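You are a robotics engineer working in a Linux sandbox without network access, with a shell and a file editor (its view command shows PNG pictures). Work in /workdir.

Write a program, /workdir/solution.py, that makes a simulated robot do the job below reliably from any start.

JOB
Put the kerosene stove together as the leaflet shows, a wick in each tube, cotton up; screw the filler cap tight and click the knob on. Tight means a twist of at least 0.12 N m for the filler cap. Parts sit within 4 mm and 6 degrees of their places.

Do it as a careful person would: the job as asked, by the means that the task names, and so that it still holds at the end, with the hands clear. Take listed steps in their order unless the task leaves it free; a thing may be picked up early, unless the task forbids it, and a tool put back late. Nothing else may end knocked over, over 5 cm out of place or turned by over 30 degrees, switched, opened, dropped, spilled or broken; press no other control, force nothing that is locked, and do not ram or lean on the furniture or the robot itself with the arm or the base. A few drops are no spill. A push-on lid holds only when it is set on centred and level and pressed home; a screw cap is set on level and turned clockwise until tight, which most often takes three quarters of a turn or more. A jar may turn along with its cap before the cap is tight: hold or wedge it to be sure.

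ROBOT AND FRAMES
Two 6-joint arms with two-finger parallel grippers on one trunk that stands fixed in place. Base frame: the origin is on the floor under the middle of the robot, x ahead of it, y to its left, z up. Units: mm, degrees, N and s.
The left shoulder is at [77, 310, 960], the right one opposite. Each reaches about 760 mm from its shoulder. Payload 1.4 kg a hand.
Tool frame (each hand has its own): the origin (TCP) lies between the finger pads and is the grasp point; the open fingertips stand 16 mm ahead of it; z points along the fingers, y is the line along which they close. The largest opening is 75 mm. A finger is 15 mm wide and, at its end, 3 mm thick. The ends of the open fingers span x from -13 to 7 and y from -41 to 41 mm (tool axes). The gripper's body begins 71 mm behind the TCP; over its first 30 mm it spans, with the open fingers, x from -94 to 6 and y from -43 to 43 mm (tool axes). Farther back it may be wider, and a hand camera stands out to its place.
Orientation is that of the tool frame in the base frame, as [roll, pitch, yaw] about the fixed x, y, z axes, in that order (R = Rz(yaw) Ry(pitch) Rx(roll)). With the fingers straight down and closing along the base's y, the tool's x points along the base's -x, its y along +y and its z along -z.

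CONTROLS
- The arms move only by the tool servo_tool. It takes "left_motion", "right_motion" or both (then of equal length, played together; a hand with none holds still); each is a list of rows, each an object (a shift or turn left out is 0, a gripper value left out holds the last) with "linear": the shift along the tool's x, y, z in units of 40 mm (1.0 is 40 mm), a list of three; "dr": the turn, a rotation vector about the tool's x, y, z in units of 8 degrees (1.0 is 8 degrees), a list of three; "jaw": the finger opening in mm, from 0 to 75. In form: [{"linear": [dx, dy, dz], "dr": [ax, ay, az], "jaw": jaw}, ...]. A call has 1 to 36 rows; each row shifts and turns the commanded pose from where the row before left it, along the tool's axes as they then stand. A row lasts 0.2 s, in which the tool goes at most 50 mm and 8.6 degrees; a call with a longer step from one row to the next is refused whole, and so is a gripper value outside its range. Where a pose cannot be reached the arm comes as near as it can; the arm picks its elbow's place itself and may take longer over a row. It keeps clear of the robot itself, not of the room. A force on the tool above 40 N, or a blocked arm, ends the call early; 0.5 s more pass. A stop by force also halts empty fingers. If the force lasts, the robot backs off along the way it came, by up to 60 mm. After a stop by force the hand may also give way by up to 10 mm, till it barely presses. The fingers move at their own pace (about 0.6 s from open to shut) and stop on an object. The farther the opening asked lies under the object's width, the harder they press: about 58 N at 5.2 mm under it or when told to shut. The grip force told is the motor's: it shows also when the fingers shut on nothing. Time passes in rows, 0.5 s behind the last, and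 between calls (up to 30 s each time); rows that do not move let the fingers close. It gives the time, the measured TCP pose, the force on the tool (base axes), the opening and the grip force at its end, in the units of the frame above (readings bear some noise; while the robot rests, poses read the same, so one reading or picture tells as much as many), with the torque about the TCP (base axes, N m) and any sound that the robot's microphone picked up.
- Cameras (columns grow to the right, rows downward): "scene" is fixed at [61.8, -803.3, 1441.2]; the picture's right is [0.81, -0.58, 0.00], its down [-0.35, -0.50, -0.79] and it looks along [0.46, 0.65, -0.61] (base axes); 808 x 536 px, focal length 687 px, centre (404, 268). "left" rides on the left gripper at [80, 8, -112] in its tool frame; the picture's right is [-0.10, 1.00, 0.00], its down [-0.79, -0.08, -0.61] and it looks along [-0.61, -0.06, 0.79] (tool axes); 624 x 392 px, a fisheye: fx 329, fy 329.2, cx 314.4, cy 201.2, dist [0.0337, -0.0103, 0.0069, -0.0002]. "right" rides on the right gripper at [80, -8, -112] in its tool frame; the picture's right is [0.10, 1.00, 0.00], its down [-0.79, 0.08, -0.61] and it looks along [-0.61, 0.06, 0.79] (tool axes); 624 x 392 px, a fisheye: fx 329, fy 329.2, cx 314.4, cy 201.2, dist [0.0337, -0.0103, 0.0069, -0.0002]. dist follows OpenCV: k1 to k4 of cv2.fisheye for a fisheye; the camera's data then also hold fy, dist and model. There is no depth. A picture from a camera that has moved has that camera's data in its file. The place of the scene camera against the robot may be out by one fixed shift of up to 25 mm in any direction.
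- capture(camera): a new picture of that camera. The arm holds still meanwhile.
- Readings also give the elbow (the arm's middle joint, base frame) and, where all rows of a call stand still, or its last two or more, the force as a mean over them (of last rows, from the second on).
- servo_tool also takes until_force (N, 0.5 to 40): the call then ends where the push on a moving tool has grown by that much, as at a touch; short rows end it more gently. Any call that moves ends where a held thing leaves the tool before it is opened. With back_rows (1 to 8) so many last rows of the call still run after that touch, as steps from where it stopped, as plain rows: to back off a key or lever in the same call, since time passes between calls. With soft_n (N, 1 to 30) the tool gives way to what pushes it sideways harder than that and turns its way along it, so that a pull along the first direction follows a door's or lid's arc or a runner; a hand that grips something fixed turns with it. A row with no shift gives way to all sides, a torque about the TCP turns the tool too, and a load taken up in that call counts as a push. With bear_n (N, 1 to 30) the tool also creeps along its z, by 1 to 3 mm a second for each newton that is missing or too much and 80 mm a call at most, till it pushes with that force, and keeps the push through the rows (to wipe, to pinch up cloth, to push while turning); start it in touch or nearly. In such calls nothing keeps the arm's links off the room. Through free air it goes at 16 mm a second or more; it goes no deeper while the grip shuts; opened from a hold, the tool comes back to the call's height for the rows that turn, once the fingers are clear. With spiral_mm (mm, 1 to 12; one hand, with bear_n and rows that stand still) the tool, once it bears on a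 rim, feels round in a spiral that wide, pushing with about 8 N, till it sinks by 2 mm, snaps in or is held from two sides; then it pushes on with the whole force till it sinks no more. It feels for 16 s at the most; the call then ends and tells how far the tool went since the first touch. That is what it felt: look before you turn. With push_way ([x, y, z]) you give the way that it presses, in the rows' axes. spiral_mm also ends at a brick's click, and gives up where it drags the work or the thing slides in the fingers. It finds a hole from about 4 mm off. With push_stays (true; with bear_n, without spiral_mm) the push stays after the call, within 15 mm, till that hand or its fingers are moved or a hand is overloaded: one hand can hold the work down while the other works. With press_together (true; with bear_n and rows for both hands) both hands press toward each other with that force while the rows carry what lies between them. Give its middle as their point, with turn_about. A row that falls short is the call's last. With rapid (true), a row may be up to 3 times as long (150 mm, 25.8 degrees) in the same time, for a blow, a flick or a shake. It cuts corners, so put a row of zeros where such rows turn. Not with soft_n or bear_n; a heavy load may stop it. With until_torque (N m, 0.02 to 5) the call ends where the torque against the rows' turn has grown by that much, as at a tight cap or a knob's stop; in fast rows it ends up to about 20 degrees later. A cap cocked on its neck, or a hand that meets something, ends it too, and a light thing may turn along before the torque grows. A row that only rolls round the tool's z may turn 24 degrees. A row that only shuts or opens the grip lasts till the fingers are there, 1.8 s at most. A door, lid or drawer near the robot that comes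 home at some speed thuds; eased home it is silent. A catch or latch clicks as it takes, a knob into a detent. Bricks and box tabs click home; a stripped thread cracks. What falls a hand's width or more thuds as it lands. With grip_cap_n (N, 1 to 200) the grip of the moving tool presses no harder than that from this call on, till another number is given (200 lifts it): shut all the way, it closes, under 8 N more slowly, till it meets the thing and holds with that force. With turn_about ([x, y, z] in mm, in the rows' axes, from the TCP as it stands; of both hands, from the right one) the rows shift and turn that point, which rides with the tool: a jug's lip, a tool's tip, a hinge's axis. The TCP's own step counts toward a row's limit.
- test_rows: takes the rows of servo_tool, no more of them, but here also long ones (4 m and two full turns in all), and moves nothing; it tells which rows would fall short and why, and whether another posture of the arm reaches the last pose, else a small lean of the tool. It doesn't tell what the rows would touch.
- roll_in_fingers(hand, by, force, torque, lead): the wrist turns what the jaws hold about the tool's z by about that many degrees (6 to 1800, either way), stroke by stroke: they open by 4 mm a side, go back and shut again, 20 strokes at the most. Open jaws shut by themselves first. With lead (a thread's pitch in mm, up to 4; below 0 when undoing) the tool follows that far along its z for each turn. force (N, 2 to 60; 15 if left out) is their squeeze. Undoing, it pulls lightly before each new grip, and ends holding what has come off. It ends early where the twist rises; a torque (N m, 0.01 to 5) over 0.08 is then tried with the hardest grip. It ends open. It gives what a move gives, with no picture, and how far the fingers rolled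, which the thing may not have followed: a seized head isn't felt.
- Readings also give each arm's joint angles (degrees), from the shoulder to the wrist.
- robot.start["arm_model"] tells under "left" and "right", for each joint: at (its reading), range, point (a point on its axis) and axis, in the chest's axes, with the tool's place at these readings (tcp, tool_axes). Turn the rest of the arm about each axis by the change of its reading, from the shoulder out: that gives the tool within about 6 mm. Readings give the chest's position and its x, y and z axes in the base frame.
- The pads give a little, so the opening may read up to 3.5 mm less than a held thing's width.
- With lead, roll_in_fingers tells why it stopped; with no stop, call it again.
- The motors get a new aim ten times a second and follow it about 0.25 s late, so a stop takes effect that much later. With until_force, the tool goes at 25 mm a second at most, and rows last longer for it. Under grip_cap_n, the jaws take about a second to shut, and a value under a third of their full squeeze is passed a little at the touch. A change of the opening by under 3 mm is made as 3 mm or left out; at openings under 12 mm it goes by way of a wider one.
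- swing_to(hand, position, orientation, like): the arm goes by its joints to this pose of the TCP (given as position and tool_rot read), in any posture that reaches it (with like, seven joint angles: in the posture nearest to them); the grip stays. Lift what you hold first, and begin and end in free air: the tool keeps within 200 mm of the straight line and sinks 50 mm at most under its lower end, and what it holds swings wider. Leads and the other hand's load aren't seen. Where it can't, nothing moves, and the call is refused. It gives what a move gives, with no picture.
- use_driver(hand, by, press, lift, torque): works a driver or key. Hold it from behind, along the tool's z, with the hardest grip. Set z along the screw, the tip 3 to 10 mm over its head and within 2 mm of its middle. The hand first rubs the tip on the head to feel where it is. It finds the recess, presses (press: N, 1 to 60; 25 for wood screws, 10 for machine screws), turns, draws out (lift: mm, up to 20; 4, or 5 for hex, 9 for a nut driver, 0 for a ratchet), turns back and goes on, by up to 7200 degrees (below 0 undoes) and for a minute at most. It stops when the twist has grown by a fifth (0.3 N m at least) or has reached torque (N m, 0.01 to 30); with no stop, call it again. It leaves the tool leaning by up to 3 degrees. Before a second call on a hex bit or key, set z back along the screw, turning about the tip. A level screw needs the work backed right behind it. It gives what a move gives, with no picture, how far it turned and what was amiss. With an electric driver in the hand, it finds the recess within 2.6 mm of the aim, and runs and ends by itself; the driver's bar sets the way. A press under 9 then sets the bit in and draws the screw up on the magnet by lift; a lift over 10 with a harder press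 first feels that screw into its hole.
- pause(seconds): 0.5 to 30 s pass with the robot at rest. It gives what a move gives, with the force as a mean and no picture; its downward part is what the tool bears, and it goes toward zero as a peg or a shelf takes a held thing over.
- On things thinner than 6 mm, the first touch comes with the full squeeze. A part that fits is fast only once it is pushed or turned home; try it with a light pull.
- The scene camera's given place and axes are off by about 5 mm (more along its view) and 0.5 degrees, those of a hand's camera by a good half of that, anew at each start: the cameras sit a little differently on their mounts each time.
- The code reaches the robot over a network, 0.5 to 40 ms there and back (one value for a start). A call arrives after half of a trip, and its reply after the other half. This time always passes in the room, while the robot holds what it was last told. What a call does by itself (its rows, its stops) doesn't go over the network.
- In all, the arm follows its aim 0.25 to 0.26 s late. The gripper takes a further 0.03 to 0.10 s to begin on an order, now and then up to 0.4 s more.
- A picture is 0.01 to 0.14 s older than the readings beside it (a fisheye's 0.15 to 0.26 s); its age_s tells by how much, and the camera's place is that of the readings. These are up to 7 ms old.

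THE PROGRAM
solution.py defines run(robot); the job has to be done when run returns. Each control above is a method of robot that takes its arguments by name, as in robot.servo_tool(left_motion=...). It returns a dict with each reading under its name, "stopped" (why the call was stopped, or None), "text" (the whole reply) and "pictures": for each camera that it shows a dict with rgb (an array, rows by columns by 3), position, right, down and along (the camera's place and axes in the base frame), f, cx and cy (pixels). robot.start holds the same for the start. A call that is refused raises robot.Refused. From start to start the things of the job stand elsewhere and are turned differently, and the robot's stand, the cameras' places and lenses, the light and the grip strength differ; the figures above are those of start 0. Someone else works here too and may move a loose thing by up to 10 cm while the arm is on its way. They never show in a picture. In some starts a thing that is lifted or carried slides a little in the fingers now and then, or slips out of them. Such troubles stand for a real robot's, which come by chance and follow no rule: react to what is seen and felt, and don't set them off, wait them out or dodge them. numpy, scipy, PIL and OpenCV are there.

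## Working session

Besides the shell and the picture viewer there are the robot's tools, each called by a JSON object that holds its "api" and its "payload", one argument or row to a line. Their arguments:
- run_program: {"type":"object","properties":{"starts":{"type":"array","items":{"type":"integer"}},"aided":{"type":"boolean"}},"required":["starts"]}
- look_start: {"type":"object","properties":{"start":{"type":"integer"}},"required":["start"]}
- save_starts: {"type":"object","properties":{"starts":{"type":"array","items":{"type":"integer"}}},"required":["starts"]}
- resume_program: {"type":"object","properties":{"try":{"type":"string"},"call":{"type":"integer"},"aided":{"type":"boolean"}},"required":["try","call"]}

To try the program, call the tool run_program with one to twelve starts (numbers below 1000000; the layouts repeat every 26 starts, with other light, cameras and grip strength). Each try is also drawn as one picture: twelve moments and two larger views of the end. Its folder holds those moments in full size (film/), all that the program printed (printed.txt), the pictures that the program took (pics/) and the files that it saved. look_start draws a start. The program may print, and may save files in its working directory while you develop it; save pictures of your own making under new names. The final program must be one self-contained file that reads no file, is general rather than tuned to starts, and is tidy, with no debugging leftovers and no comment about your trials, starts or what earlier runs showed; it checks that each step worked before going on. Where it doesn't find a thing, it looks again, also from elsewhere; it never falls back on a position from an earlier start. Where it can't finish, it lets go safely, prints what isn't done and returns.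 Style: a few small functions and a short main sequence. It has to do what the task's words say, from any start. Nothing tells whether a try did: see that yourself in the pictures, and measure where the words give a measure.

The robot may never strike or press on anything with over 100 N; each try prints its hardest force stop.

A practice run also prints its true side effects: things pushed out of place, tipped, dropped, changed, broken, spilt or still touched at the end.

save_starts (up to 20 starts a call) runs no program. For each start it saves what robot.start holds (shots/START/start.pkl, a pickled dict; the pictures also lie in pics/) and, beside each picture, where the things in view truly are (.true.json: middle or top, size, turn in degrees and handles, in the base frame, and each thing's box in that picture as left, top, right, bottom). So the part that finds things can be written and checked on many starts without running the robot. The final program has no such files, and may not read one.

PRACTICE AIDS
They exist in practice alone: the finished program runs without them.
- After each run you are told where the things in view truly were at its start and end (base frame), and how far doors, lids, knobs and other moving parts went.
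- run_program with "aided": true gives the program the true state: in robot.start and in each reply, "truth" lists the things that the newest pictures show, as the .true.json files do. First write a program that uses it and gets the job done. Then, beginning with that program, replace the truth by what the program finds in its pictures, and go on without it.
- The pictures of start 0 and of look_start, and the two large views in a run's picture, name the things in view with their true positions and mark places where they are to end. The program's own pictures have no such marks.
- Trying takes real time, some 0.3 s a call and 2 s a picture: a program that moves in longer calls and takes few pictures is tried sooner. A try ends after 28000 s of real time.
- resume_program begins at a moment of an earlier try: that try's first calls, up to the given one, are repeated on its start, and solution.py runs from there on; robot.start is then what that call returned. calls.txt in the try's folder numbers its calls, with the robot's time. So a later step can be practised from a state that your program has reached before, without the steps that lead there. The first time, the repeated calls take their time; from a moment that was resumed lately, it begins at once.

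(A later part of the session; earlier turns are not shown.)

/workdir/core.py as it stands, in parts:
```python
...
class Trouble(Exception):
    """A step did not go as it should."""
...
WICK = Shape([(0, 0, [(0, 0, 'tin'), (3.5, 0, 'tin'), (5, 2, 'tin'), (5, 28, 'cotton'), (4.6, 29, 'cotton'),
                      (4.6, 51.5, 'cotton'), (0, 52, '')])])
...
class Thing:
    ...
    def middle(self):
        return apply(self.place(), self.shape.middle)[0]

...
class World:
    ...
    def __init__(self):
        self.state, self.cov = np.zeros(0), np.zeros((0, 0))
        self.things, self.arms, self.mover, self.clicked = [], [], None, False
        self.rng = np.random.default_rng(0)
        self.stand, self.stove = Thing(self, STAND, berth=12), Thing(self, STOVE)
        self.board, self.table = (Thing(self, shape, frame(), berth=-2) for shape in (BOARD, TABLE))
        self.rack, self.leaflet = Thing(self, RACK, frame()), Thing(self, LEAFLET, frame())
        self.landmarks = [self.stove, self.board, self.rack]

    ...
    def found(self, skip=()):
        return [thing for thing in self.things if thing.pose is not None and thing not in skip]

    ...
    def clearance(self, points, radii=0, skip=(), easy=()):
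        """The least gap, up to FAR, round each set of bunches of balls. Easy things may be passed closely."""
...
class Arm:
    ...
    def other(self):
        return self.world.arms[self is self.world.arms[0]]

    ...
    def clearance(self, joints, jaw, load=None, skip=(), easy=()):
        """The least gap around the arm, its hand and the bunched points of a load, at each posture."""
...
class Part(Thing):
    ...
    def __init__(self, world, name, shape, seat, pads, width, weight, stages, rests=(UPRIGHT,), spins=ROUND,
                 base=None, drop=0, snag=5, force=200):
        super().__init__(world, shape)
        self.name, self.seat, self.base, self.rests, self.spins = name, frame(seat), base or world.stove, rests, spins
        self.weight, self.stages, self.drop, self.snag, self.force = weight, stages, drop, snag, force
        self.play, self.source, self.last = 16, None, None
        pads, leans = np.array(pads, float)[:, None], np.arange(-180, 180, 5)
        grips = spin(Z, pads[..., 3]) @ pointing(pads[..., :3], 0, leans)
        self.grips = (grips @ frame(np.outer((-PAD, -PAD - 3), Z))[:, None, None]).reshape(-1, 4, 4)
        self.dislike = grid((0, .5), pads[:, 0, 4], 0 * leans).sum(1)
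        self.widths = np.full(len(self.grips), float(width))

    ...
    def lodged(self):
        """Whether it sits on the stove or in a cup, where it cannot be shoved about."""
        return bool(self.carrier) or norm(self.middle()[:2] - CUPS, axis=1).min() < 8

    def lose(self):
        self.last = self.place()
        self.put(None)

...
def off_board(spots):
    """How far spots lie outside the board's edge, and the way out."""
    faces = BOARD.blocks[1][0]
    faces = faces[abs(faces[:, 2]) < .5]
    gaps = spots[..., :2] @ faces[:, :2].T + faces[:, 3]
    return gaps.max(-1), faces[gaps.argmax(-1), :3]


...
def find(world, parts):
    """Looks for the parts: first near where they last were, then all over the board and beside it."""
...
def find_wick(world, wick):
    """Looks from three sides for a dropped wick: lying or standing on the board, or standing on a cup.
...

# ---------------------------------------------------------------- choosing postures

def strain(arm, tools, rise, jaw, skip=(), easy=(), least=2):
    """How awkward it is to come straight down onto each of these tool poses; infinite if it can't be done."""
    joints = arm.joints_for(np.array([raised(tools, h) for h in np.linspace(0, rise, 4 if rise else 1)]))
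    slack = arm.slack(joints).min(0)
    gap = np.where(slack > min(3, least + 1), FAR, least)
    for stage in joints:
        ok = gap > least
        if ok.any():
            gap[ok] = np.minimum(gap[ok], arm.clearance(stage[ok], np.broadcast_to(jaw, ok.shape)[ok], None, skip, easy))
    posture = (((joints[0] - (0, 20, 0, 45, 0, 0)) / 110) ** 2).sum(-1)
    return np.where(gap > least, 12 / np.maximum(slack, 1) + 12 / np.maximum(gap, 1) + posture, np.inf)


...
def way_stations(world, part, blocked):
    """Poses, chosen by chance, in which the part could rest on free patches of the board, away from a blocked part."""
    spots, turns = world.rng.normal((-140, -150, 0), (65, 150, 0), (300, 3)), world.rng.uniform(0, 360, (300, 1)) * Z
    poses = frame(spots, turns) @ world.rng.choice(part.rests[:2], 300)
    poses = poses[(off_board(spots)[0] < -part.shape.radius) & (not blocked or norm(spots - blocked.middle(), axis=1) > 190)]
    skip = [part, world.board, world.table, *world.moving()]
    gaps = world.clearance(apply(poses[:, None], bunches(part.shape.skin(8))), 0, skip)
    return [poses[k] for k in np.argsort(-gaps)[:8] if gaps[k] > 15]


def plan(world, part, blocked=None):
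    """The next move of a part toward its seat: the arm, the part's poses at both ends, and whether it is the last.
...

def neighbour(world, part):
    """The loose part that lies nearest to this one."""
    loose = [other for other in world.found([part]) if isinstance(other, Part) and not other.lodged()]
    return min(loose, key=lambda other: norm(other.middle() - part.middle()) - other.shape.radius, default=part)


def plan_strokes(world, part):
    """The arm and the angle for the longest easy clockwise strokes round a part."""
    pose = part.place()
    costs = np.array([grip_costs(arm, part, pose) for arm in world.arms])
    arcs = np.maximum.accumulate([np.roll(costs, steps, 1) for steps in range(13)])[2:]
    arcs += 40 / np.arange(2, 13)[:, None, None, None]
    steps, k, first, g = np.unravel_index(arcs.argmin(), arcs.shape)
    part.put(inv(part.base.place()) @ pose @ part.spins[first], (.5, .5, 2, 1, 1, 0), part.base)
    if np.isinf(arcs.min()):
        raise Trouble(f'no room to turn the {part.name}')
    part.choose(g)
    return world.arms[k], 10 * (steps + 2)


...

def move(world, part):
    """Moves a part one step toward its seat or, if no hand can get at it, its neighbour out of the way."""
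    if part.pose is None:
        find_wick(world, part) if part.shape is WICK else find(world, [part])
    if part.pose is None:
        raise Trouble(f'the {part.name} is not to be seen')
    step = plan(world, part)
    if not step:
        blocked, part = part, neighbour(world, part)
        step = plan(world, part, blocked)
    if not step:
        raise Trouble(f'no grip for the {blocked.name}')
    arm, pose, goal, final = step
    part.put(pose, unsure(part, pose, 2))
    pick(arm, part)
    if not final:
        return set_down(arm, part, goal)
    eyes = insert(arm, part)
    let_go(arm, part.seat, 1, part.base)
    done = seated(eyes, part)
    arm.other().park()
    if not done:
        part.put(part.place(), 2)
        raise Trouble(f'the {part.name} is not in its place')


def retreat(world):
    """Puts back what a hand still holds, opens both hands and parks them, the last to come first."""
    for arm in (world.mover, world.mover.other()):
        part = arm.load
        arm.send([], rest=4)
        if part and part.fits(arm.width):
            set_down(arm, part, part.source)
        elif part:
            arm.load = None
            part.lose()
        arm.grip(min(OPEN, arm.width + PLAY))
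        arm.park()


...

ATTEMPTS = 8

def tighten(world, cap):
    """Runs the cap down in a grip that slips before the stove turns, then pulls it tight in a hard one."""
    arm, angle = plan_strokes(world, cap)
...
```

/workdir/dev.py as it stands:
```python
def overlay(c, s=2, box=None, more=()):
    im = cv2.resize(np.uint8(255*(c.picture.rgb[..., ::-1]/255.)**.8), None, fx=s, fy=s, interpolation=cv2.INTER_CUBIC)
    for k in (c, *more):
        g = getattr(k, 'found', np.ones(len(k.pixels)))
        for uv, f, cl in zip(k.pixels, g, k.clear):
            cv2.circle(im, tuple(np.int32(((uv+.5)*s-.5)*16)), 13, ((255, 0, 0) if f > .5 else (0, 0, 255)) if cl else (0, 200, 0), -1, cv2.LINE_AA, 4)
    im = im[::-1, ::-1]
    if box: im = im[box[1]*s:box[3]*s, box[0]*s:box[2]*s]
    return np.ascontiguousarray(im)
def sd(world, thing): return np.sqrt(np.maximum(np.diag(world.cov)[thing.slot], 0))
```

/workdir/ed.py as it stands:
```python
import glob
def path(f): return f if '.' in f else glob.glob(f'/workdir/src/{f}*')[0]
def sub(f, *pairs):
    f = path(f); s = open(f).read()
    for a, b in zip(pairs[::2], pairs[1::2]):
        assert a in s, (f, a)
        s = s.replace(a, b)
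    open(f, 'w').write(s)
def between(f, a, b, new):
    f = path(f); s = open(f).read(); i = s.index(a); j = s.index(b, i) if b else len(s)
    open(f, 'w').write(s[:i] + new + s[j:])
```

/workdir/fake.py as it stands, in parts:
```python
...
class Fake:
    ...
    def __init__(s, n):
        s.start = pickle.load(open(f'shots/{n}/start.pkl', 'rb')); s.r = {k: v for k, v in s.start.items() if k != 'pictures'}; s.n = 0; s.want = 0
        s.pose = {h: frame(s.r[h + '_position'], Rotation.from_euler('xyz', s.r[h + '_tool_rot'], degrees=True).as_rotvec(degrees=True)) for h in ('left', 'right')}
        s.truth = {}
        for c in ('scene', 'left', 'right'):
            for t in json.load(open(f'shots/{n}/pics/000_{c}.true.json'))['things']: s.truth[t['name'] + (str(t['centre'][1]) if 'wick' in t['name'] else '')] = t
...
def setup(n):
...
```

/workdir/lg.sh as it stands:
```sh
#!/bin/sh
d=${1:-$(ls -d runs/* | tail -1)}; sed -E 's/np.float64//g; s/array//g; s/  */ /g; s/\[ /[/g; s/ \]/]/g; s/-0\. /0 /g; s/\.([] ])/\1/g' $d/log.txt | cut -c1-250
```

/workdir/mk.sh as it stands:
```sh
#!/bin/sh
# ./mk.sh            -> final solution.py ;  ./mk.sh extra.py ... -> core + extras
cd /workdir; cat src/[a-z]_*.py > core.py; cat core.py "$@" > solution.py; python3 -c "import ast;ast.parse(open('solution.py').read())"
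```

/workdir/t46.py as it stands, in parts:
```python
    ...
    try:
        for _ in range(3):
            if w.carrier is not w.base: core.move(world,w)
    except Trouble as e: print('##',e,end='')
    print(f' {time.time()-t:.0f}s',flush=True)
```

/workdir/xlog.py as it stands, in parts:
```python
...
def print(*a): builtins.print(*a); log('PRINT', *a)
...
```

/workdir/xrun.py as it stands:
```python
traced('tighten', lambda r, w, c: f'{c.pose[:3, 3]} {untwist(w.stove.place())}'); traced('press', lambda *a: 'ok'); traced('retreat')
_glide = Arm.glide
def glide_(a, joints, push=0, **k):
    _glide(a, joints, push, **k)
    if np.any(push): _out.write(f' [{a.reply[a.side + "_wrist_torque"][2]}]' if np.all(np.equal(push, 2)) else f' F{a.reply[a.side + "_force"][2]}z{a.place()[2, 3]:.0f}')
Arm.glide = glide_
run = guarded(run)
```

```bash
cd /workdir && head -1 runs/034_start140/log.txt; ./lg.sh runs/034_start140 | grep -n 'support' | cut -c1-200 | head -70
```

```text
S [ 585. -130.  752.] 8
32:> plan c56 pan support wick 2
34:> pick c56 pan support left
35: p19 c59 l pan support 0.66* 0.67 d [-0.6 0.3 -0.1 0 0 0.1] at [5.5 255.4 12.9] true[-0.5 -0.4 0.1] t0/0
36: p20 c62 l pan support 0.69* 0.69 d [0 -0.1 0 0 0 0] at [5.5 255.4 12.9] true[-0.5 -0.4 0.1] t0/0
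37: p21 c64 l pan support 0.70* 0.70 d [-0.1 -0.1 0.1 0 0 0] at [5.5 255.5 12.9] true[-0.5 -0.5 0.1] t0/0
38: p22 c68 l pan support 0.71* 0.71 d [0.1 -0.1 0.4 0 -0.1 -0] at [7.3 254.9 53.1] true[-0.3 0.1 -0.1] t0/0
40:> set_down c68 pan support left
41: p23 c70 l pan support 0.73* 0.73 d [0 0 0 0 0 0] at [-12 270 54.3] true[-1 0 -0.3] t0/1
42: p24 c76 l pan support 0.68* 0.68 d [0 0 0 0 0 -0] at [-12.7 274 31.4] true[-0.3 -1 -0.4] t0/0
91:> plan c158 pan support wick 2
93:> pick c158 pan support left
94: p44 c160 l pan support 0.03* 0.05 d [0 0 0 0 0 0] at [-13.6 274.1 12.5] true[-24.4 -47.1 0.5] t0/0
95:PRINT the pan support is not where it was; trying again
```

```bash
cd /workdir && python3 - <<'E'
from ed import *
between('h_move','def move(world, part):','    arm, pose, goal, final = step','''def move(world, part):
    """Moves a part one step toward its seat or, if no hand can get at it, its neighbour out of the way."""
    for lost in world.parts:
        if lost.pose is None and (lost is part or lost.last is not None):
            find_wick(world, lost) if lost.shape is WICK else find(world, [lost])
    if part.pose is None:
        raise Trouble(f'the {part.name} is not to be seen')
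    wanted, step = part, plan(world, part)
    if not step:
        part = neighbour(world, wanted)
        step = part and plan(world, part, wanted)
    if not step:
        if not wanted.lodged():
            wanted.lose()
        raise Trouble(f'no grip for the {wanted.name}')
''')
between('g_plan','def neighbour(','def plan_strokes','''def neighbour(world, part):
    """The loose part that lies nearest to this one, if any is near enough to be in the way."""
    away = {other: norm(other.middle() - part.middle()) for other in world.parts
            if other is not part and other.pose is not None and not other.lodged()}
    return min((other for other in away if away[other] < ELBOW_ROOM),
               key=lambda other: away[other] - other.shape.radius, default=None)


''')
sub('g_plan','''    poses = poses[(off_board(spots)[0] < -part.shape.radius) & (not blocked or norm(spots - blocked.middle(), axis=1) > 190)]
''','''    apart = not blocked or norm(spots - blocked.middle(), axis=1) > ELBOW_ROOM
    poses = poses[(off_board(spots)[0] < -part.shape.radius) & apart]
''','''choosing postures

def strain''','''choosing postures

ELBOW_ROOM = 190  # a part that lies farther from another is not in the way of a hand that takes it


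def strain''','''            gap[ok] = np.minimum(gap[ok], arm.clearance(stage[ok], np.broadcast_to(jaw, ok.shape)[ok], None, skip, easy))
''','''            jaws = np.broadcast_to(jaw, ok.shape)[ok]
            gap[ok] = np.minimum(gap[ok], arm.clearance(stage[ok], jaws, None, skip, easy))
''')
sub('d_world','self.things, self.arms, self.mover, self.clicked = [], [], None, False','self.things, self.parts, self.arms, self.mover, self.clicked = [], [], [], None, False')
sub('e_parts','''        super().__init__(world, shape)
''','''        super().__init__(world, shape)
        world.parts.append(self)
''')
sub('i_main','ATTEMPTS = 8\n\ndef','ATTEMPTS = 8\n\n\ndef')
E
./mk.sh; awk 'length>120{print FILENAME": "FNR": "length}' src/*.py; cat fake.py | cut -c1-200
```

```text
"""ideal offline robot without vision: checks planning on all layouts.  python3 fake.py 0 1 2 ..."""
import sys, pickle, json, time, os
import core
from core import *
np.set_printoptions(precision=1, suppress=True, linewidth=200)
class Fake:
    Refused = RuntimeError
    def __init__(s, n):
        s.start = pickle.load(open(f'shots/{n}/start.pkl', 'rb')); s.r = {k: v for k, v in s.start.items() if k != 'pictures'}; s.n = 0; s.want = 0
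        s.pose = {h: frame(s.r[h + '_position'], Rotation.from_euler('xyz', s.r[h + '_tool_rot'], degrees=True).as_rotvec(degrees=True)) for h in ('left', 'right')}
        s.truth = {}
        for c in ('scene', 'left', 'right'):
            for t in json.load(open(f'shots/{n}/pics/000_{c}.true.json'))['things']: s.truth[t['name'] + (str(t['centre'][1]) if 'wick' in t['name'] else '')] = t
    def servo_tool(s, **k):
        s.n += 1
        for h in ('left', 'right'):
            for row in k.get(h + '_motion', ()):
                s.pose[h] = s.pose[h] @ frame(np.multiply(row['linear'], 40), np.multiply(row['dr'], 8)); s.r[h + '_gripper_width'] = max(row['jaw'], s.want)
            s.r[h + '_position'] = s.pose[h][:3, 3]; s.r[h + '_tool_rot'] = Rotation.from_matrix(s.pose[h][:3, :3]).as_euler('xyz', degrees=True)
        return dict(s.r, stopped=None, text='snap')
core.Arm.glance = core.Arm.look = lambda a: None; core.World.see = lambda *a, **k: [1.]; core.patch = lambda *a: (1, 1)
core.Arm.bend = lambda a, j, *r, **k: 0 * j; core.FRICTION = 0
def lean_of(T): return f'({np.arctan2(-T[0,1],T[1,1])/RAD:.0f},{np.arctan2(-T[2,0],-T[2,2])/RAD:.0f})'
_plan = core.plan; _on = core.onlookers
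def plan_(world, part, *a):
    t = time.time(); r0 = _plan(world, part, *a)
    if not r0: return print(' none', end='')
    r = (r0[0], part.grip, *r0[1:]); world.arms[0].robot.want = part.width
    if VERB or not part.name.startswith('wick'): print(f' {part.name.split()[0]}:{r[0].side[0]}{lean_of(r[2] @ r[1])}{lean_of(r[3] @ r[1])}' + ('' if r[4] else '*' + str(r[3][:2, 3].round())) + 'E' * 
    return r0
def on_(*a):
    r = _on(*a)
    if len(r) < 2: print('!blind', end='')
    return r
core.plan = plan_; core.onlookers = on_; VERB = os.environ.get('V')
def setup(n):
    robot = Fake(n); T = robot.truth; wk = [t['centre'] for k, t in T.items() if 'wick' in k]
    sx = wk[0][0] + 160; sy = [y for y in range(-180, 21, 50) if all(abs((c[1] - y - 69) % 38) < 1 and 0 <= c[1] - y - 69 < 270 for c in wk)][0]; S = np.array([sx, sy, 752.])
    world = World(); world.stand.put(frame(-S)); world.stove.put(frame())
    world.arms = [Arm(robot, world, s) for s in ('left', 'right')]
    cap, knob, wicks, *rest = stove_parts(world)
    for wick, cup in zip(wicks, CUPS): wick.put(frame((*cup, 0)))
    for part in (cap, knob, *rest):
        key = {'sleeve': part.name.split()[0]}.get(part.name.split()[-1], part.name.split()[-1]); t = [t for k, t in T.items() if key in k][0]
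        if 5 < t['tilt'] < 45: part.put([p for p in resting(part.shape, (np.array(t['centre']) - S) * (1, 1, 0), frame()) if tilt_of(p) > 3][0])
        else: part.put(frame(np.array(t['centre']) - S, (t['yaw'] + 90 * (key == 'support')) * Z) @ spin(Y, t['tilt']) @ frame(-part.shape.middle))
    if os.environ.get('FLIP'): knob.put(frame(knob.middle()) @ spin(Z, 180) @ frame(-knob.middle()) @ knob.pose)
    for arm in sorted(world.arms, key=lambda arm: -abs(arm.reading[1, 3])): arm.travel(arm.pose_at((-20, -12, 2, 84, 0, 0)))
    return robot, world, [cap, knob, *wicks, *rest]
if __name__ == '__main__':
    only = os.environ.get('P')
    for n in sys.argv[1:]:
        t0 = time.time(); print(n, end=':'); robot, world, parts = setup(n)
        for part in parts:
            if only and not any(o in part.name for o in only.split(',')):
                if os.environ.get('STOP') and parts.index(part) > 1: break
                part.put(part.seat, 0, part.base); continue
            try:
                for _ in range(4):
                    if part.carrier is not part.base: core.move(world, part)
                if part is parts[0]: a, ang = plan_strokes(world, part); g = part.grip; print(f' turn:{a.side[0]}{lean_of(part.place() @ g)}{ang}z{(g @ frame(PAD * Z))[2, 3]:.0f}', end=''); robot.r.up
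                if part is parts[1]: world.clicked = True; robot.want = 0; core.press(world, part)
            except Trouble as e:
                print(f' ##{part.name}: {e}', end=''); part.put(part.seat, 0, part.base)
                for a in world.arms: a.load = None
        print(f' | {time.time() - t0:.0f}s {robot.n} calls', flush=True)
```

```bash
cd /workdir && python3 - <<'E'
from ed import *
sub('g_plan','if other is not part and other.pose is not None and not other.lodged()}','if other is not part and {other, other.base} <= {*world.found()} and not other.lodged()}')
between('i_main','    try:\n        retreat(world)\n    except (Trouble, robot.Refused)',None,'''    for _ in range(3):
        try:
            return retreat(world)
        except (Trouble, robot.Refused) as trouble:
            print(f'The hands are not clear: {trouble}')
''')
E
./mk.sh; awk 'length>120{print FILENAME": "FNR": "length}' src/*.py; (OMP_NUM_THREADS=1 timeout 560 python3 fake.py 14 9 > f1.txt 2>&1 & OMP_NUM_THREADS=1 timeout 560 python3 fake.py 18 25 > f2.txt 2>&1; wait); cat f1.txt f2.txt | cut -c1-600
```

```text
14: none outer:r(-15,15)(13,15)*[  22. -194.] filler:r(3,-15)(-30,-15)[4s] turn:r(90,40)120z12 knob:r(107,20)(-12,0)*[-133. -292.]E[14s] knob:r(78,-25)(90,65)[3s] inner:r(-33,20)(30,20) flame:r(20,15)(30,15) outer:r(-17,30)(40,30) heat:r(-7,30)(50,30) pan:l(3,25)(-30,25) | 89s 242 calls
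9: filler:r(33,5)(-20,5)[5s] turn:r(80,40)120z12 knob:r(5,-1)(126,-0)*[-199.  -40.][29s] knob:r(-54,-30)(60,60)[3s] inner:r(5,50)(-92,-40)*[-159.  -96.][13s] inner:r(18,25)(20,25) flame:r(-0,25)(20,25) outer:r(-48,30)(40,30) heat:r(5,35)(50,35) pan:l(-57,45)(-30,45) | 108s 235 calls
18: filler:r(-33,35)(30,35)[11s] turn:r(90,40)120z12 knob:r(-17,49)(-80,-40) inner:r(-1,35)(20,35) flame:r(30,35)(20,35) outer:r(-57,40)(50,40) heat:r(13,45)(50,45) pan:l(43,45)(-30,45) | 54s 215 calls
25: filler:r(89,15)(-20,15)[4s] turn:r(90,40)120z12 knob:r(86,6)(-62,5)*[-191.  -58.][21s] knob:r(-62,-25)(80,65) inner:r(1,10)(85,10)*[ -79. -301.][24s] inner:r(85,-25)(-79,65)*[-146. -242.][22s] inner:r(-59,15)(20,15) flame:r(20,15)(20,15) outer:r(-67,25)(40,25) heat:r(-15,30)(50,30) pan:r(1,20)(30,20) | 139s 249 calls
```

```bash
cd /workdir && ./mk.sh dev.py xlog.py xrun.py
```

```text
(no output)
```

{"api": "run_program", "payload": {
  "starts": [113,129,119,118,117,114,121,105,108,110,123,125],
  "aided": true
}}

```text
start 113: the simulator could not run this start; take another

start 129: the simulator could not run this start; take another

start 119: the program did not end by itself; ended at 38 s after 14 calls; force stops 0; side effects: none; picture: runs/035_start119/film.png
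truly, at the start (base frame, mm): stove wick middle [325.0, 205.0, 778.0], turned -90.0 degrees; stove wick middle [325.0, 167.0, 778.0], turned -90.0 degrees; stove wick middle [325.0, 129.0, 778.0], turned -90.0 degrees; stove wick middle [325.0, 91.0, 778.0], turned -90.0 degrees; stove wick middle [325.0, 53.0, 778.0], turned -90.0 degrees; stove wick middle [325.0, 15.0, 778.0], turned -90.0 degrees; stove wick middle [325.0, -23.0, 778.0], turned -90.0 degrees; stove wick middle [325.0, -61.0, 778.0], turned -90.0 degrees; inner burner sleeve middle [428.0, -540.0, 796.0], turned 98.0 degrees; outer burner sleeve middle [377.0, -365.0, 800.0], turned -94.0 degrees; heat shield middle [515.0, -350.0, 808.0], turned -90.0 degrees; flame spreader middle [302.0, -225.0, 766.0], turned 10.0 degrees; pan support middle [541.0, 196.0, 765.0], turned 89.0 degrees; filler cap middle [399.0, 33.0, 761.0], turned -161.0 degrees; lever knob middle [245.0, -322.0, 751.0], turned 121.0 degrees; stove tank middle [483.0, -130.0, 855.0], turned -90.0 degrees
truly, at the end (base frame, mm): stove wick middle [325.0, 205.0, 778.0], turned -90.0 degrees; stove wick middle [325.0, 167.0, 778.0], turned -90.0 degrees; stove wick middle [325.0, 129.0, 778.0], turned -90.0 degrees; stove wick middle [325.0, 91.0, 778.0], turned -90.0 degrees; stove wick middle [325.0, 53.0, 778.0], turned -90.0 degrees; stove wick middle [325.0, 15.0, 778.0], turned -90.0 degrees; stove wick middle [325.0, -23.0, 778.0], turned -90.0 degrees; stove wick middle [325.0, -61.0, 778.0], turned -90.0 degrees; inner burner sleeve middle [428.0, -540.0, 796.0], turned 98.0 degrees; outer burner sleeve middle [377.0, -365.0, 800.0], turned -94.0 degrees; heat shield middle [515.0, -350.0, 808.0], turned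 -90.0 degrees; flame spreader middle [302.0, -225.0, 766.0], turned 10.0 degrees; pan support middle [541.0, 196.0, 765.0], turned 89.0 degrees; filler cap middle [399.0, 33.0, 761.0], turned -161.0 degrees; lever knob middle [245.0, -322.0, 751.0], turned 121.0 degrees; stove tank middle [483.0, -130.0, 855.0], turned -90.0 degrees

start 118: the program ran to its end; ended at 2156 s after 779 calls; force stops 0; side effects: none; picture: runs/035_start118/film.png
truly, at the start (base frame, mm): stove wick middle [275.0, 255.0, 778.0], turned -90.0 degrees; stove wick middle [275.0, 217.0, 778.0], turned -90.0 degrees; stove wick middle [275.0, 179.0, 778.0], turned -90.0 degrees; stove wick middle [275.0, 141.0, 778.0], turned -90.0 degrees; stove wick middle [275.0, 103.0, 778.0], turned -90.0 degrees; stove wick middle [275.0, 65.0, 778.0], turned -90.0 degrees; stove wick middle [275.0, 27.0, 778.0], turned -90.0 degrees; stove wick middle [275.0, -11.0, 778.0], turned -90.0 degrees; inner burner sleeve middle [354.0, -477.0, 796.0], turned -163.0 degrees; outer burner sleeve middle [340.0, -358.0, 800.0], turned -175.0 degrees; heat shield middle [506.0, -406.0, 808.0], turned 123.0 degrees; flame spreader middle [320.0, -245.0, 766.0], turned -90.0 degrees; pan support middle [471.0, 163.0, 765.0], turned -177.0 degrees; filler cap middle [205.0, -349.0, 749.0], turned -37.0 degrees; lever knob middle [242.0, -204.0, 763.0], turned -163.0 degrees; stove tank middle [433.0, -80.0, 855.0], turned -90.0 degrees
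truly, at the end (base frame, mm): stove wick middle [419.0, -116.0, 853.0], turned -110.0 degrees; inner burner sleeve middle [435.0, -78.0, 871.0], turned -93.0 degrees; outer burner sleeve middle [435.0, -79.0, 875.0], turned -91.0 degrees; heat shield middle [435.0, -78.0, 883.0], turned 171.0 degrees; flame spreader middle [434.0, -78.0, 921.0], turned -23.0 degrees; pan support middle [435.0, -80.0, 960.0], turned 149.0 degrees; filler cap middle [346.0, -49.0, 845.0], turned 92.0 degrees; lever knob middle [325.0, -133.0, 832.0], turned -75.0 degrees
the right arm was stopped: stopped in row 5 (right hand): the held thing left the tool; the commanded pose is now the measured one; trying again

start 117: the program ran to its end; ended at 2026 s after 733 calls; force stops 0; side effects: none; picture: runs/035_start117/film.png
truly, at the start (base frame, mm): stove wick middle [325.0, 305.0, 778.0], turned -90.0 degrees; stove wick middle [325.0, 267.0, 778.0], turned -90.0 degrees; stove wick middle [325.0, 229.0, 778.0], turned -90.0 degrees; stove wick middle [325.0, 191.0, 778.0], turned -90.0 degrees; stove wick middle [325.0, 153.0, 778.0], turned -90.0 degrees; stove wick middle [325.0, 115.0, 778.0], turned -90.0 degrees; stove wick middle [325.0, 77.0, 778.0], turned -90.0 degrees; stove wick middle [325.0, 39.0, 778.0], turned -90.0 degrees; inner burner sleeve middle [523.0, -437.0, 796.0], turned -38.0 degrees; outer burner sleeve middle [355.0, -315.0, 800.0], turned -90.0 degrees; heat shield middle [548.0, -258.0, 808.0], turned 83.0 degrees; flame spreader middle [301.0, -195.0, 766.0], turned -163.0 degrees; pan support middle [509.0, 241.0, 765.0], turned -178.0 degrees; filler cap middle [259.0, -7.0, 755.0], turned 31.0 degrees; lever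 knob middle [397.0, -449.0, 763.0], turned 63.0 degrees; stove tank middle [483.0, -30.0, 855.0], turned -90.0 degrees
truly, at the end (base frame, mm): stove wick middle [470.0, -67.0, 853.0], turned -61.0 degrees; inner burner sleeve middle [485.0, -29.0, 871.0], turned 2.0 degrees; outer burner sleeve middle [486.0, -29.0, 875.0], turned -10.0 degrees; heat shield middle [484.0, -30.0, 883.0], turned 143.0 degrees; flame spreader middle [486.0, -28.0, 921.0], turned 157.0 degrees; pan support middle [485.0, -30.0, 960.0], turned 150.0 degrees; filler cap middle [396.0, -1.0, 845.0], turned -174.0 degrees; lever knob middle [376.0, -85.0, 832.0], turned 105.0 degrees

start 114: the simulator could not run this start; take another

start 121: the program did not end by itself; ended at 17 s after 9 calls; force stops 0; side effects: none; picture: runs/035_start121/film.png
truly, at the start (base frame, mm): stove wick middle [375.0, 355.0, 778.0], turned -90.0 degrees; stove wick middle [375.0, 317.0, 778.0], turned -90.0 degrees; stove wick middle [375.0, 279.0, 778.0], turned -90.0 degrees; stove wick middle [375.0, 241.0, 778.0], turned -90.0 degrees; stove wick middle [375.0, 203.0, 778.0], turned -90.0 degrees; stove wick middle [375.0, 165.0, 778.0], turned -90.0 degrees; stove wick middle [375.0, 127.0, 778.0], turned -90.0 degrees; stove wick middle [375.0, 89.0, 778.0], turned -90.0 degrees; inner burner sleeve middle [548.0, -351.0, 796.0], turned 60.0 degrees; outer burner sleeve middle [365.0, -283.0, 800.0], turned 126.0 degrees; heat shield middle [656.0, -196.0, 808.0], turned -97.0 degrees; flame spreader middle [420.0, -145.0, 766.0], turned -90.0 degrees; pan support middle [523.0, 293.0, 765.0], turned -100.0 degrees; filler cap middle [302.0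, 123.0, 749.0], turned -144.0 degrees; lever knob middle [323.0, -91.0, 763.0], turned 85.0 degrees; cream work board middle [490.0, 20.0, 753.0], turned -90.0 degrees
truly, at the end (base frame, mm): stove wick middle [375.0, 355.0, 778.0], turned -90.0 degrees; stove wick middle [375.0, 317.0, 778.0], turned -90.0 degrees; stove wick middle [375.0, 279.0, 778.0], turned -90.0 degrees; stove wick middle [375.0, 241.0, 778.0], turned -90.0 degrees; stove wick middle [375.0, 203.0, 778.0], turned -90.0 degrees; stove wick middle [375.0, 165.0, 778.0], turned -90.0 degrees; stove wick middle [375.0, 127.0, 778.0], turned -90.0 degrees; stove wick middle [375.0, 89.0, 778.0], turned -90.0 degrees; inner burner sleeve middle [548.0, -351.0, 796.0], turned 60.0 degrees; outer burner sleeve middle [365.0, -283.0, 800.0], turned 126.0 degrees; heat shield middle [656.0, -196.0, 808.0], turned -97.0 degrees; flame spreader middle [420.0, -145.0, 766.0], turned -90.0 degrees; pan support middle [523.0, 293.0, 765.0], turned -100.0 degrees; filler cap middle [302.0, 123.0, 749.0], turned -144.0 degrees; lever knob middle [323.0, -91.0, 763.0], turned 85.0 degrees; cream work board middle [490.0, 20.0, 753.0], turned -90.0 degrees

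start 105: the program did not end by itself; ended at 34 s after 12 calls; force stops 0; side effects: none; picture: runs/035_start105/film.png
truly, at the start (base frame, mm): stove wick middle [325.0, 355.0, 778.0], turned -90.0 degrees; stove wick middle [325.0, 317.0, 778.0], turned -90.0 degrees; stove wick middle [325.0, 279.0, 778.0], turned -90.0 degrees; stove wick middle [325.0, 241.0, 778.0], turned -90.0 degrees; stove wick middle [325.0, 203.0, 778.0], turned -90.0 degrees; stove wick middle [325.0, 165.0, 778.0], turned -90.0 degrees; stove wick middle [325.0, 127.0, 778.0], turned -90.0 degrees; stove wick middle [325.0, 89.0, 778.0], turned -90.0 degrees; inner burner sleeve middle [470.0, -387.0, 796.0], turned -61.0 degrees; outer burner sleeve middle [302.0, -267.0, 800.0], turned 145.0 degrees; heat shield middle [519.0, -216.0, 808.0], turned 8.0 degrees; flame spreader middle [273.0, -78.0, 766.0], turned 5.0 degrees; pan support middle [470.0, 357.0, 765.0], turned -4.0 degrees; filler cap middle [297.0, 50.0, 761.0], turned 55.0 degrees; lever knob middle [272.0, 163.0, 763.0], turned -6.0 degrees; stove tank middle [483.0, 20.0, 855.0], turned -90.0 degrees
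truly, at the end (base frame, mm): stove wick middle [325.0, 355.0, 778.0], turned -90.0 degrees; stove wick middle [325.0, 317.0, 778.0], turned -90.0 degrees; stove wick middle [325.0, 279.0, 778.0], turned -90.0 degrees; stove wick middle [325.0, 241.0, 778.0], turned -90.0 degrees; stove wick middle [325.0, 203.0, 778.0], turned -90.0 degrees; stove wick middle [325.0, 165.0, 778.0], turned -90.0 degrees; stove wick middle [325.0, 127.0, 778.0], turned -90.0 degrees; stove wick middle [325.0, 89.0, 778.0], turned -90.0 degrees; inner burner sleeve middle [470.0, -387.0, 796.0], turned -61.0 degrees; outer burner sleeve middle [302.0, -267.0, 800.0], turned 145.0 degrees; heat shield middle [519.0, -216.0, 808.0], turned 8.0 degrees; flame spreader middle [273.0, -78.0, 766.0], turned 5.0 degrees; pan support middle [470.0, 357.0, 765.0], turned -4.0 degrees; filler cap middle [297.0, 50.0, 761.0], turned 55.0 degrees; lever knob middle [272.0, 163.0, 763.0], turned -6.0 degrees

start 108: the program ran to its end; ended at 1729 s after 636 calls; force stops 0; side effects: none; picture: runs/035_start108/film.png
truly, at the start (base frame, mm): stove wick middle [325.0, 155.0, 778.0], turned -90.0 degrees; stove wick middle [325.0, 117.0, 778.0], turned -90.0 degrees; stove wick middle [325.0, 79.0, 778.0], turned -90.0 degrees; stove wick middle [325.0, 41.0, 778.0], turned -90.0 degrees; stove wick middle [325.0, 3.0, 778.0], turned -90.0 degrees; stove wick middle [325.0, -35.0, 778.0], turned -90.0 degrees; stove wick middle [325.0, -73.0, 778.0], turned -90.0 degrees; stove wick middle [325.0, -111.0, 778.0], turned -90.0 degrees; inner burner sleeve middle [557.0, -532.0, 796.0], turned -143.0 degrees; outer burner sleeve middle [343.0, -435.0, 800.0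], turned -147.0 degrees; heat shield middle [593.0, -382.0, 808.0], turned -94.0 degrees; flame spreader middle [386.0, -594.0, 766.0], turned -53.0 degrees; pan support middle [503.0, 73.0, 765.0], turned -90.0 degrees; filler cap middle [288.0, -133.0, 761.0], turned -118.0 degrees; lever knob middle [286.0, -297.0, 763.0], turned -40.0 degrees; stove tank middle [483.0, -180.0, 855.0], turned -90.0 degrees
truly, at the end (base frame, mm): inner burner sleeve middle [486.0, -180.0, 871.0], turned -123.0 degrees; outer burner sleeve middle [486.0, -180.0, 875.0], turned -57.0 degrees; heat shield middle [485.0, -181.0, 883.0], turned -54.0 degrees; flame spreader middle [487.0, -181.0, 921.0], turned 7.0 degrees; pan support middle [485.0, -181.0, 960.0], turned -91.0 degrees; filler cap middle [395.0, -151.0, 845.0], turned -169.0 degrees; lever knob middle [375.0, -235.0, 832.0], turned 116.0 degrees; chai holder middle [380.0, 640.0, 749.0], turned -90.0 degrees; enamel tumbler middle [545.0, 535.0, 778.0], turned -90.0 degrees
the pan support is not where it was; trying again

start 110: the program ran to its end; ended at 2257 s after 821 calls; force stops 0; side effects: none; picture: runs/035_start110/film.png
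truly, at the start (base frame, mm): stove wick middle [275.0, 305.0, 778.0], turned -90.0 degrees; stove wick middle [275.0, 267.0, 778.0], turned -90.0 degrees; stove wick middle [275.0, 229.0, 778.0], turned -90.0 degrees; stove wick middle [275.0, 191.0, 778.0], turned -90.0 degrees; stove wick middle [275.0, 153.0, 778.0], turned -90.0 degrees; stove wick middle [275.0, 115.0, 778.0], turned -90.0 degrees; stove wick middle [275.0, 77.0, 778.0], turned -90.0 degrees; stove wick middle [275.0, 39.0, 778.0], turned -90.0 degrees; inner burner sleeve middle [498.0, -418.0, 796.0], turned 84.0 degrees; outer burner sleeve middle [356.0, -341.0, 800.0], turned 176.0 degrees; heat shield middle [506.0, -230.0, 808.0], turned 178.0 degrees; flame spreader middle [243.0, -178.0, 766.0], turned 43.0 degrees; pan support middle [457.0, 293.0, 765.0], turned 85.0 degrees; filler cap middle [229.0, 76.0, 761.0], turned 121.0 degrees; lever knob middle [245.0, -47.0, 763.0], turned -85.0 degrees; stove tank middle [433.0, -30.0, 855.0], turned -90.0 degrees
truly, at the end (base frame, mm): stove wick middle [420.0, -66.0, 853.0], turned -90.0 degrees; stove wick middle [450.0, 8.0, 853.0], turned -137.0 degrees; stove wick middle [472.0, -14.0, 853.0], turned -159.0 degrees; inner burner sleeve middle [436.0, -29.0, 871.0], turned 146.0 degrees; outer burner sleeve middle [435.0, -29.0, 875.0], turned -89.0 degrees; heat shield middle [436.0, -28.0, 883.0], turned -142.0 degrees; flame spreader middle [436.0, -29.0, 921.0], turned 72.0 degrees; pan support middle [436.0, -30.0, 960.0], turned 30.0 degrees; filler cap middle [346.0, 0.0, 845.0], turned 161.0 degrees; lever knob middle [326.0, -84.0, 832.0], turned -141.0 degrees
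the pan support is not where it was; trying again

start 123: the program ran to its end; ended at 2096 s after 783 calls; force stops 0; side effects: none; picture: runs/035_start123/film.png
truly, at the start (base frame, mm): stove wick middle [275.0, 255.0, 778.0], turned -90.0 degrees; stove wick middle [275.0, 217.0, 778.0], turned -90.0 degrees; stove wick middle [275.0, 179.0, 778.0], turned -90.0 degrees; stove wick middle [275.0, 141.0, 778.0], turned -90.0 degrees; stove wick middle [275.0, 103.0, 778.0], turned -90.0 degrees; stove wick middle [275.0, 65.0, 778.0], turned -90.0 degrees; stove wick middle [275.0, 27.0, 778.0], turned -90.0 degrees; stove wick middle [275.0, -11.0, 778.0], turned -90.0 degrees; inner burner sleeve middle [470.0, -450.0, 796.0], turned 115.0 degrees; outer burner sleeve middle [259.0, -317.0, 800.0], turned 152.0 degrees; heat shield middle [544.0, -304.0, 808.0], turned 84.0 degrees; flame spreader middle [291.0, -471.0, 766.0], turned 16.0 degrees; pan support middle [430.0, 229.0, 765.0], turned -4.0 degrees; filler cap middle [410.0, -293.0, 761.0], turned 140.0 degrees; lever knob middle [231.0, -49.0, 763.0], turned -96.0 degrees; stove tank middle [433.0, -80.0, 855.0], turned -90.0 degrees
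truly, at the end (base frame, mm): inner burner sleeve middle [437.0, -79.0, 871.0], turned 175.0 degrees; outer burner sleeve middle [436.0, -79.0, 875.0], turned -98.0 degrees; heat shield middle [436.0, -79.0, 883.0], turned 114.0 degrees; flame spreader middle [437.0, -78.0, 921.0], turned 95.0 degrees; pan support middle [435.0, -79.0, 960.0], turned 30.0 degrees; filler cap middle [346.0, -50.0, 845.0], turned 51.0 degrees; lever knob middle [326.0, -135.0, 832.0], turned 152.0 degrees
the left arm was stopped: out of reach; trying again

start 125: the program ran to its end; ended at 1757 s after 654 calls; force stops 0; side effects: none; picture: runs/035_start125/film.png
truly, at the start (base frame, mm): stove wick middle [325.0, 205.0, 778.0], turned -90.0 degrees; stove wick middle [325.0, 167.0, 778.0], turned -90.0 degrees; stove wick middle [325.0, 129.0, 778.0], turned -90.0 degrees; stove wick middle [325.0, 91.0, 778.0], turned -90.0 degrees; stove wick middle [325.0, 53.0, 778.0], turned -90.0 degrees; stove wick middle [325.0, 15.0, 778.0], turned -90.0 degrees; stove wick middle [325.0, -23.0, 778.0], turned -90.0 degrees; stove wick middle [325.0, -61.0, 778.0], turned -90.0 degrees; inner burner sleeve middle [498.0, -486.0, 796.0], turned -74.0 degrees; outer burner sleeve middle [296.0, -453.0, 800.0], turned -13.0 degrees; heat shield middle [515.0, -350.0, 808.0], turned -90.0 degrees; flame spreader middle [305.0, -332.0, 766.0], turned -83.0 degrees; pan support middle [490.0, 199.0, 765.0], turned 180.0 degrees; filler cap middle [399.0, -418.0, 761.0], turned 75.0 degrees; lever knob middle [385.0, -300.0, 763.0], turned 149.0 degrees; stove tank middle [483.0, -130.0, 855.0], turned -90.0 degrees
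truly, at the end (base frame, mm): outer burner sleeve middle [486.0, -129.0, 875.0], turned 77.0 degrees; heat shield middle [486.0, -129.0, 883.0], turned -40.0 degrees; flame spreader middle [485.0, -129.0, 921.0], turned -83.0 degrees; pan support middle [485.0, -130.0, 960.0], turned 150.0 degrees; filler cap middle [396.0, -101.0, 845.0], turned 125.0 degrees; lever knob middle [376.0, -185.0, 832.0], turned -135.0 degrees; chai holder middle [380.0, 690.0, 749.0], turned -90.0 degrees
```

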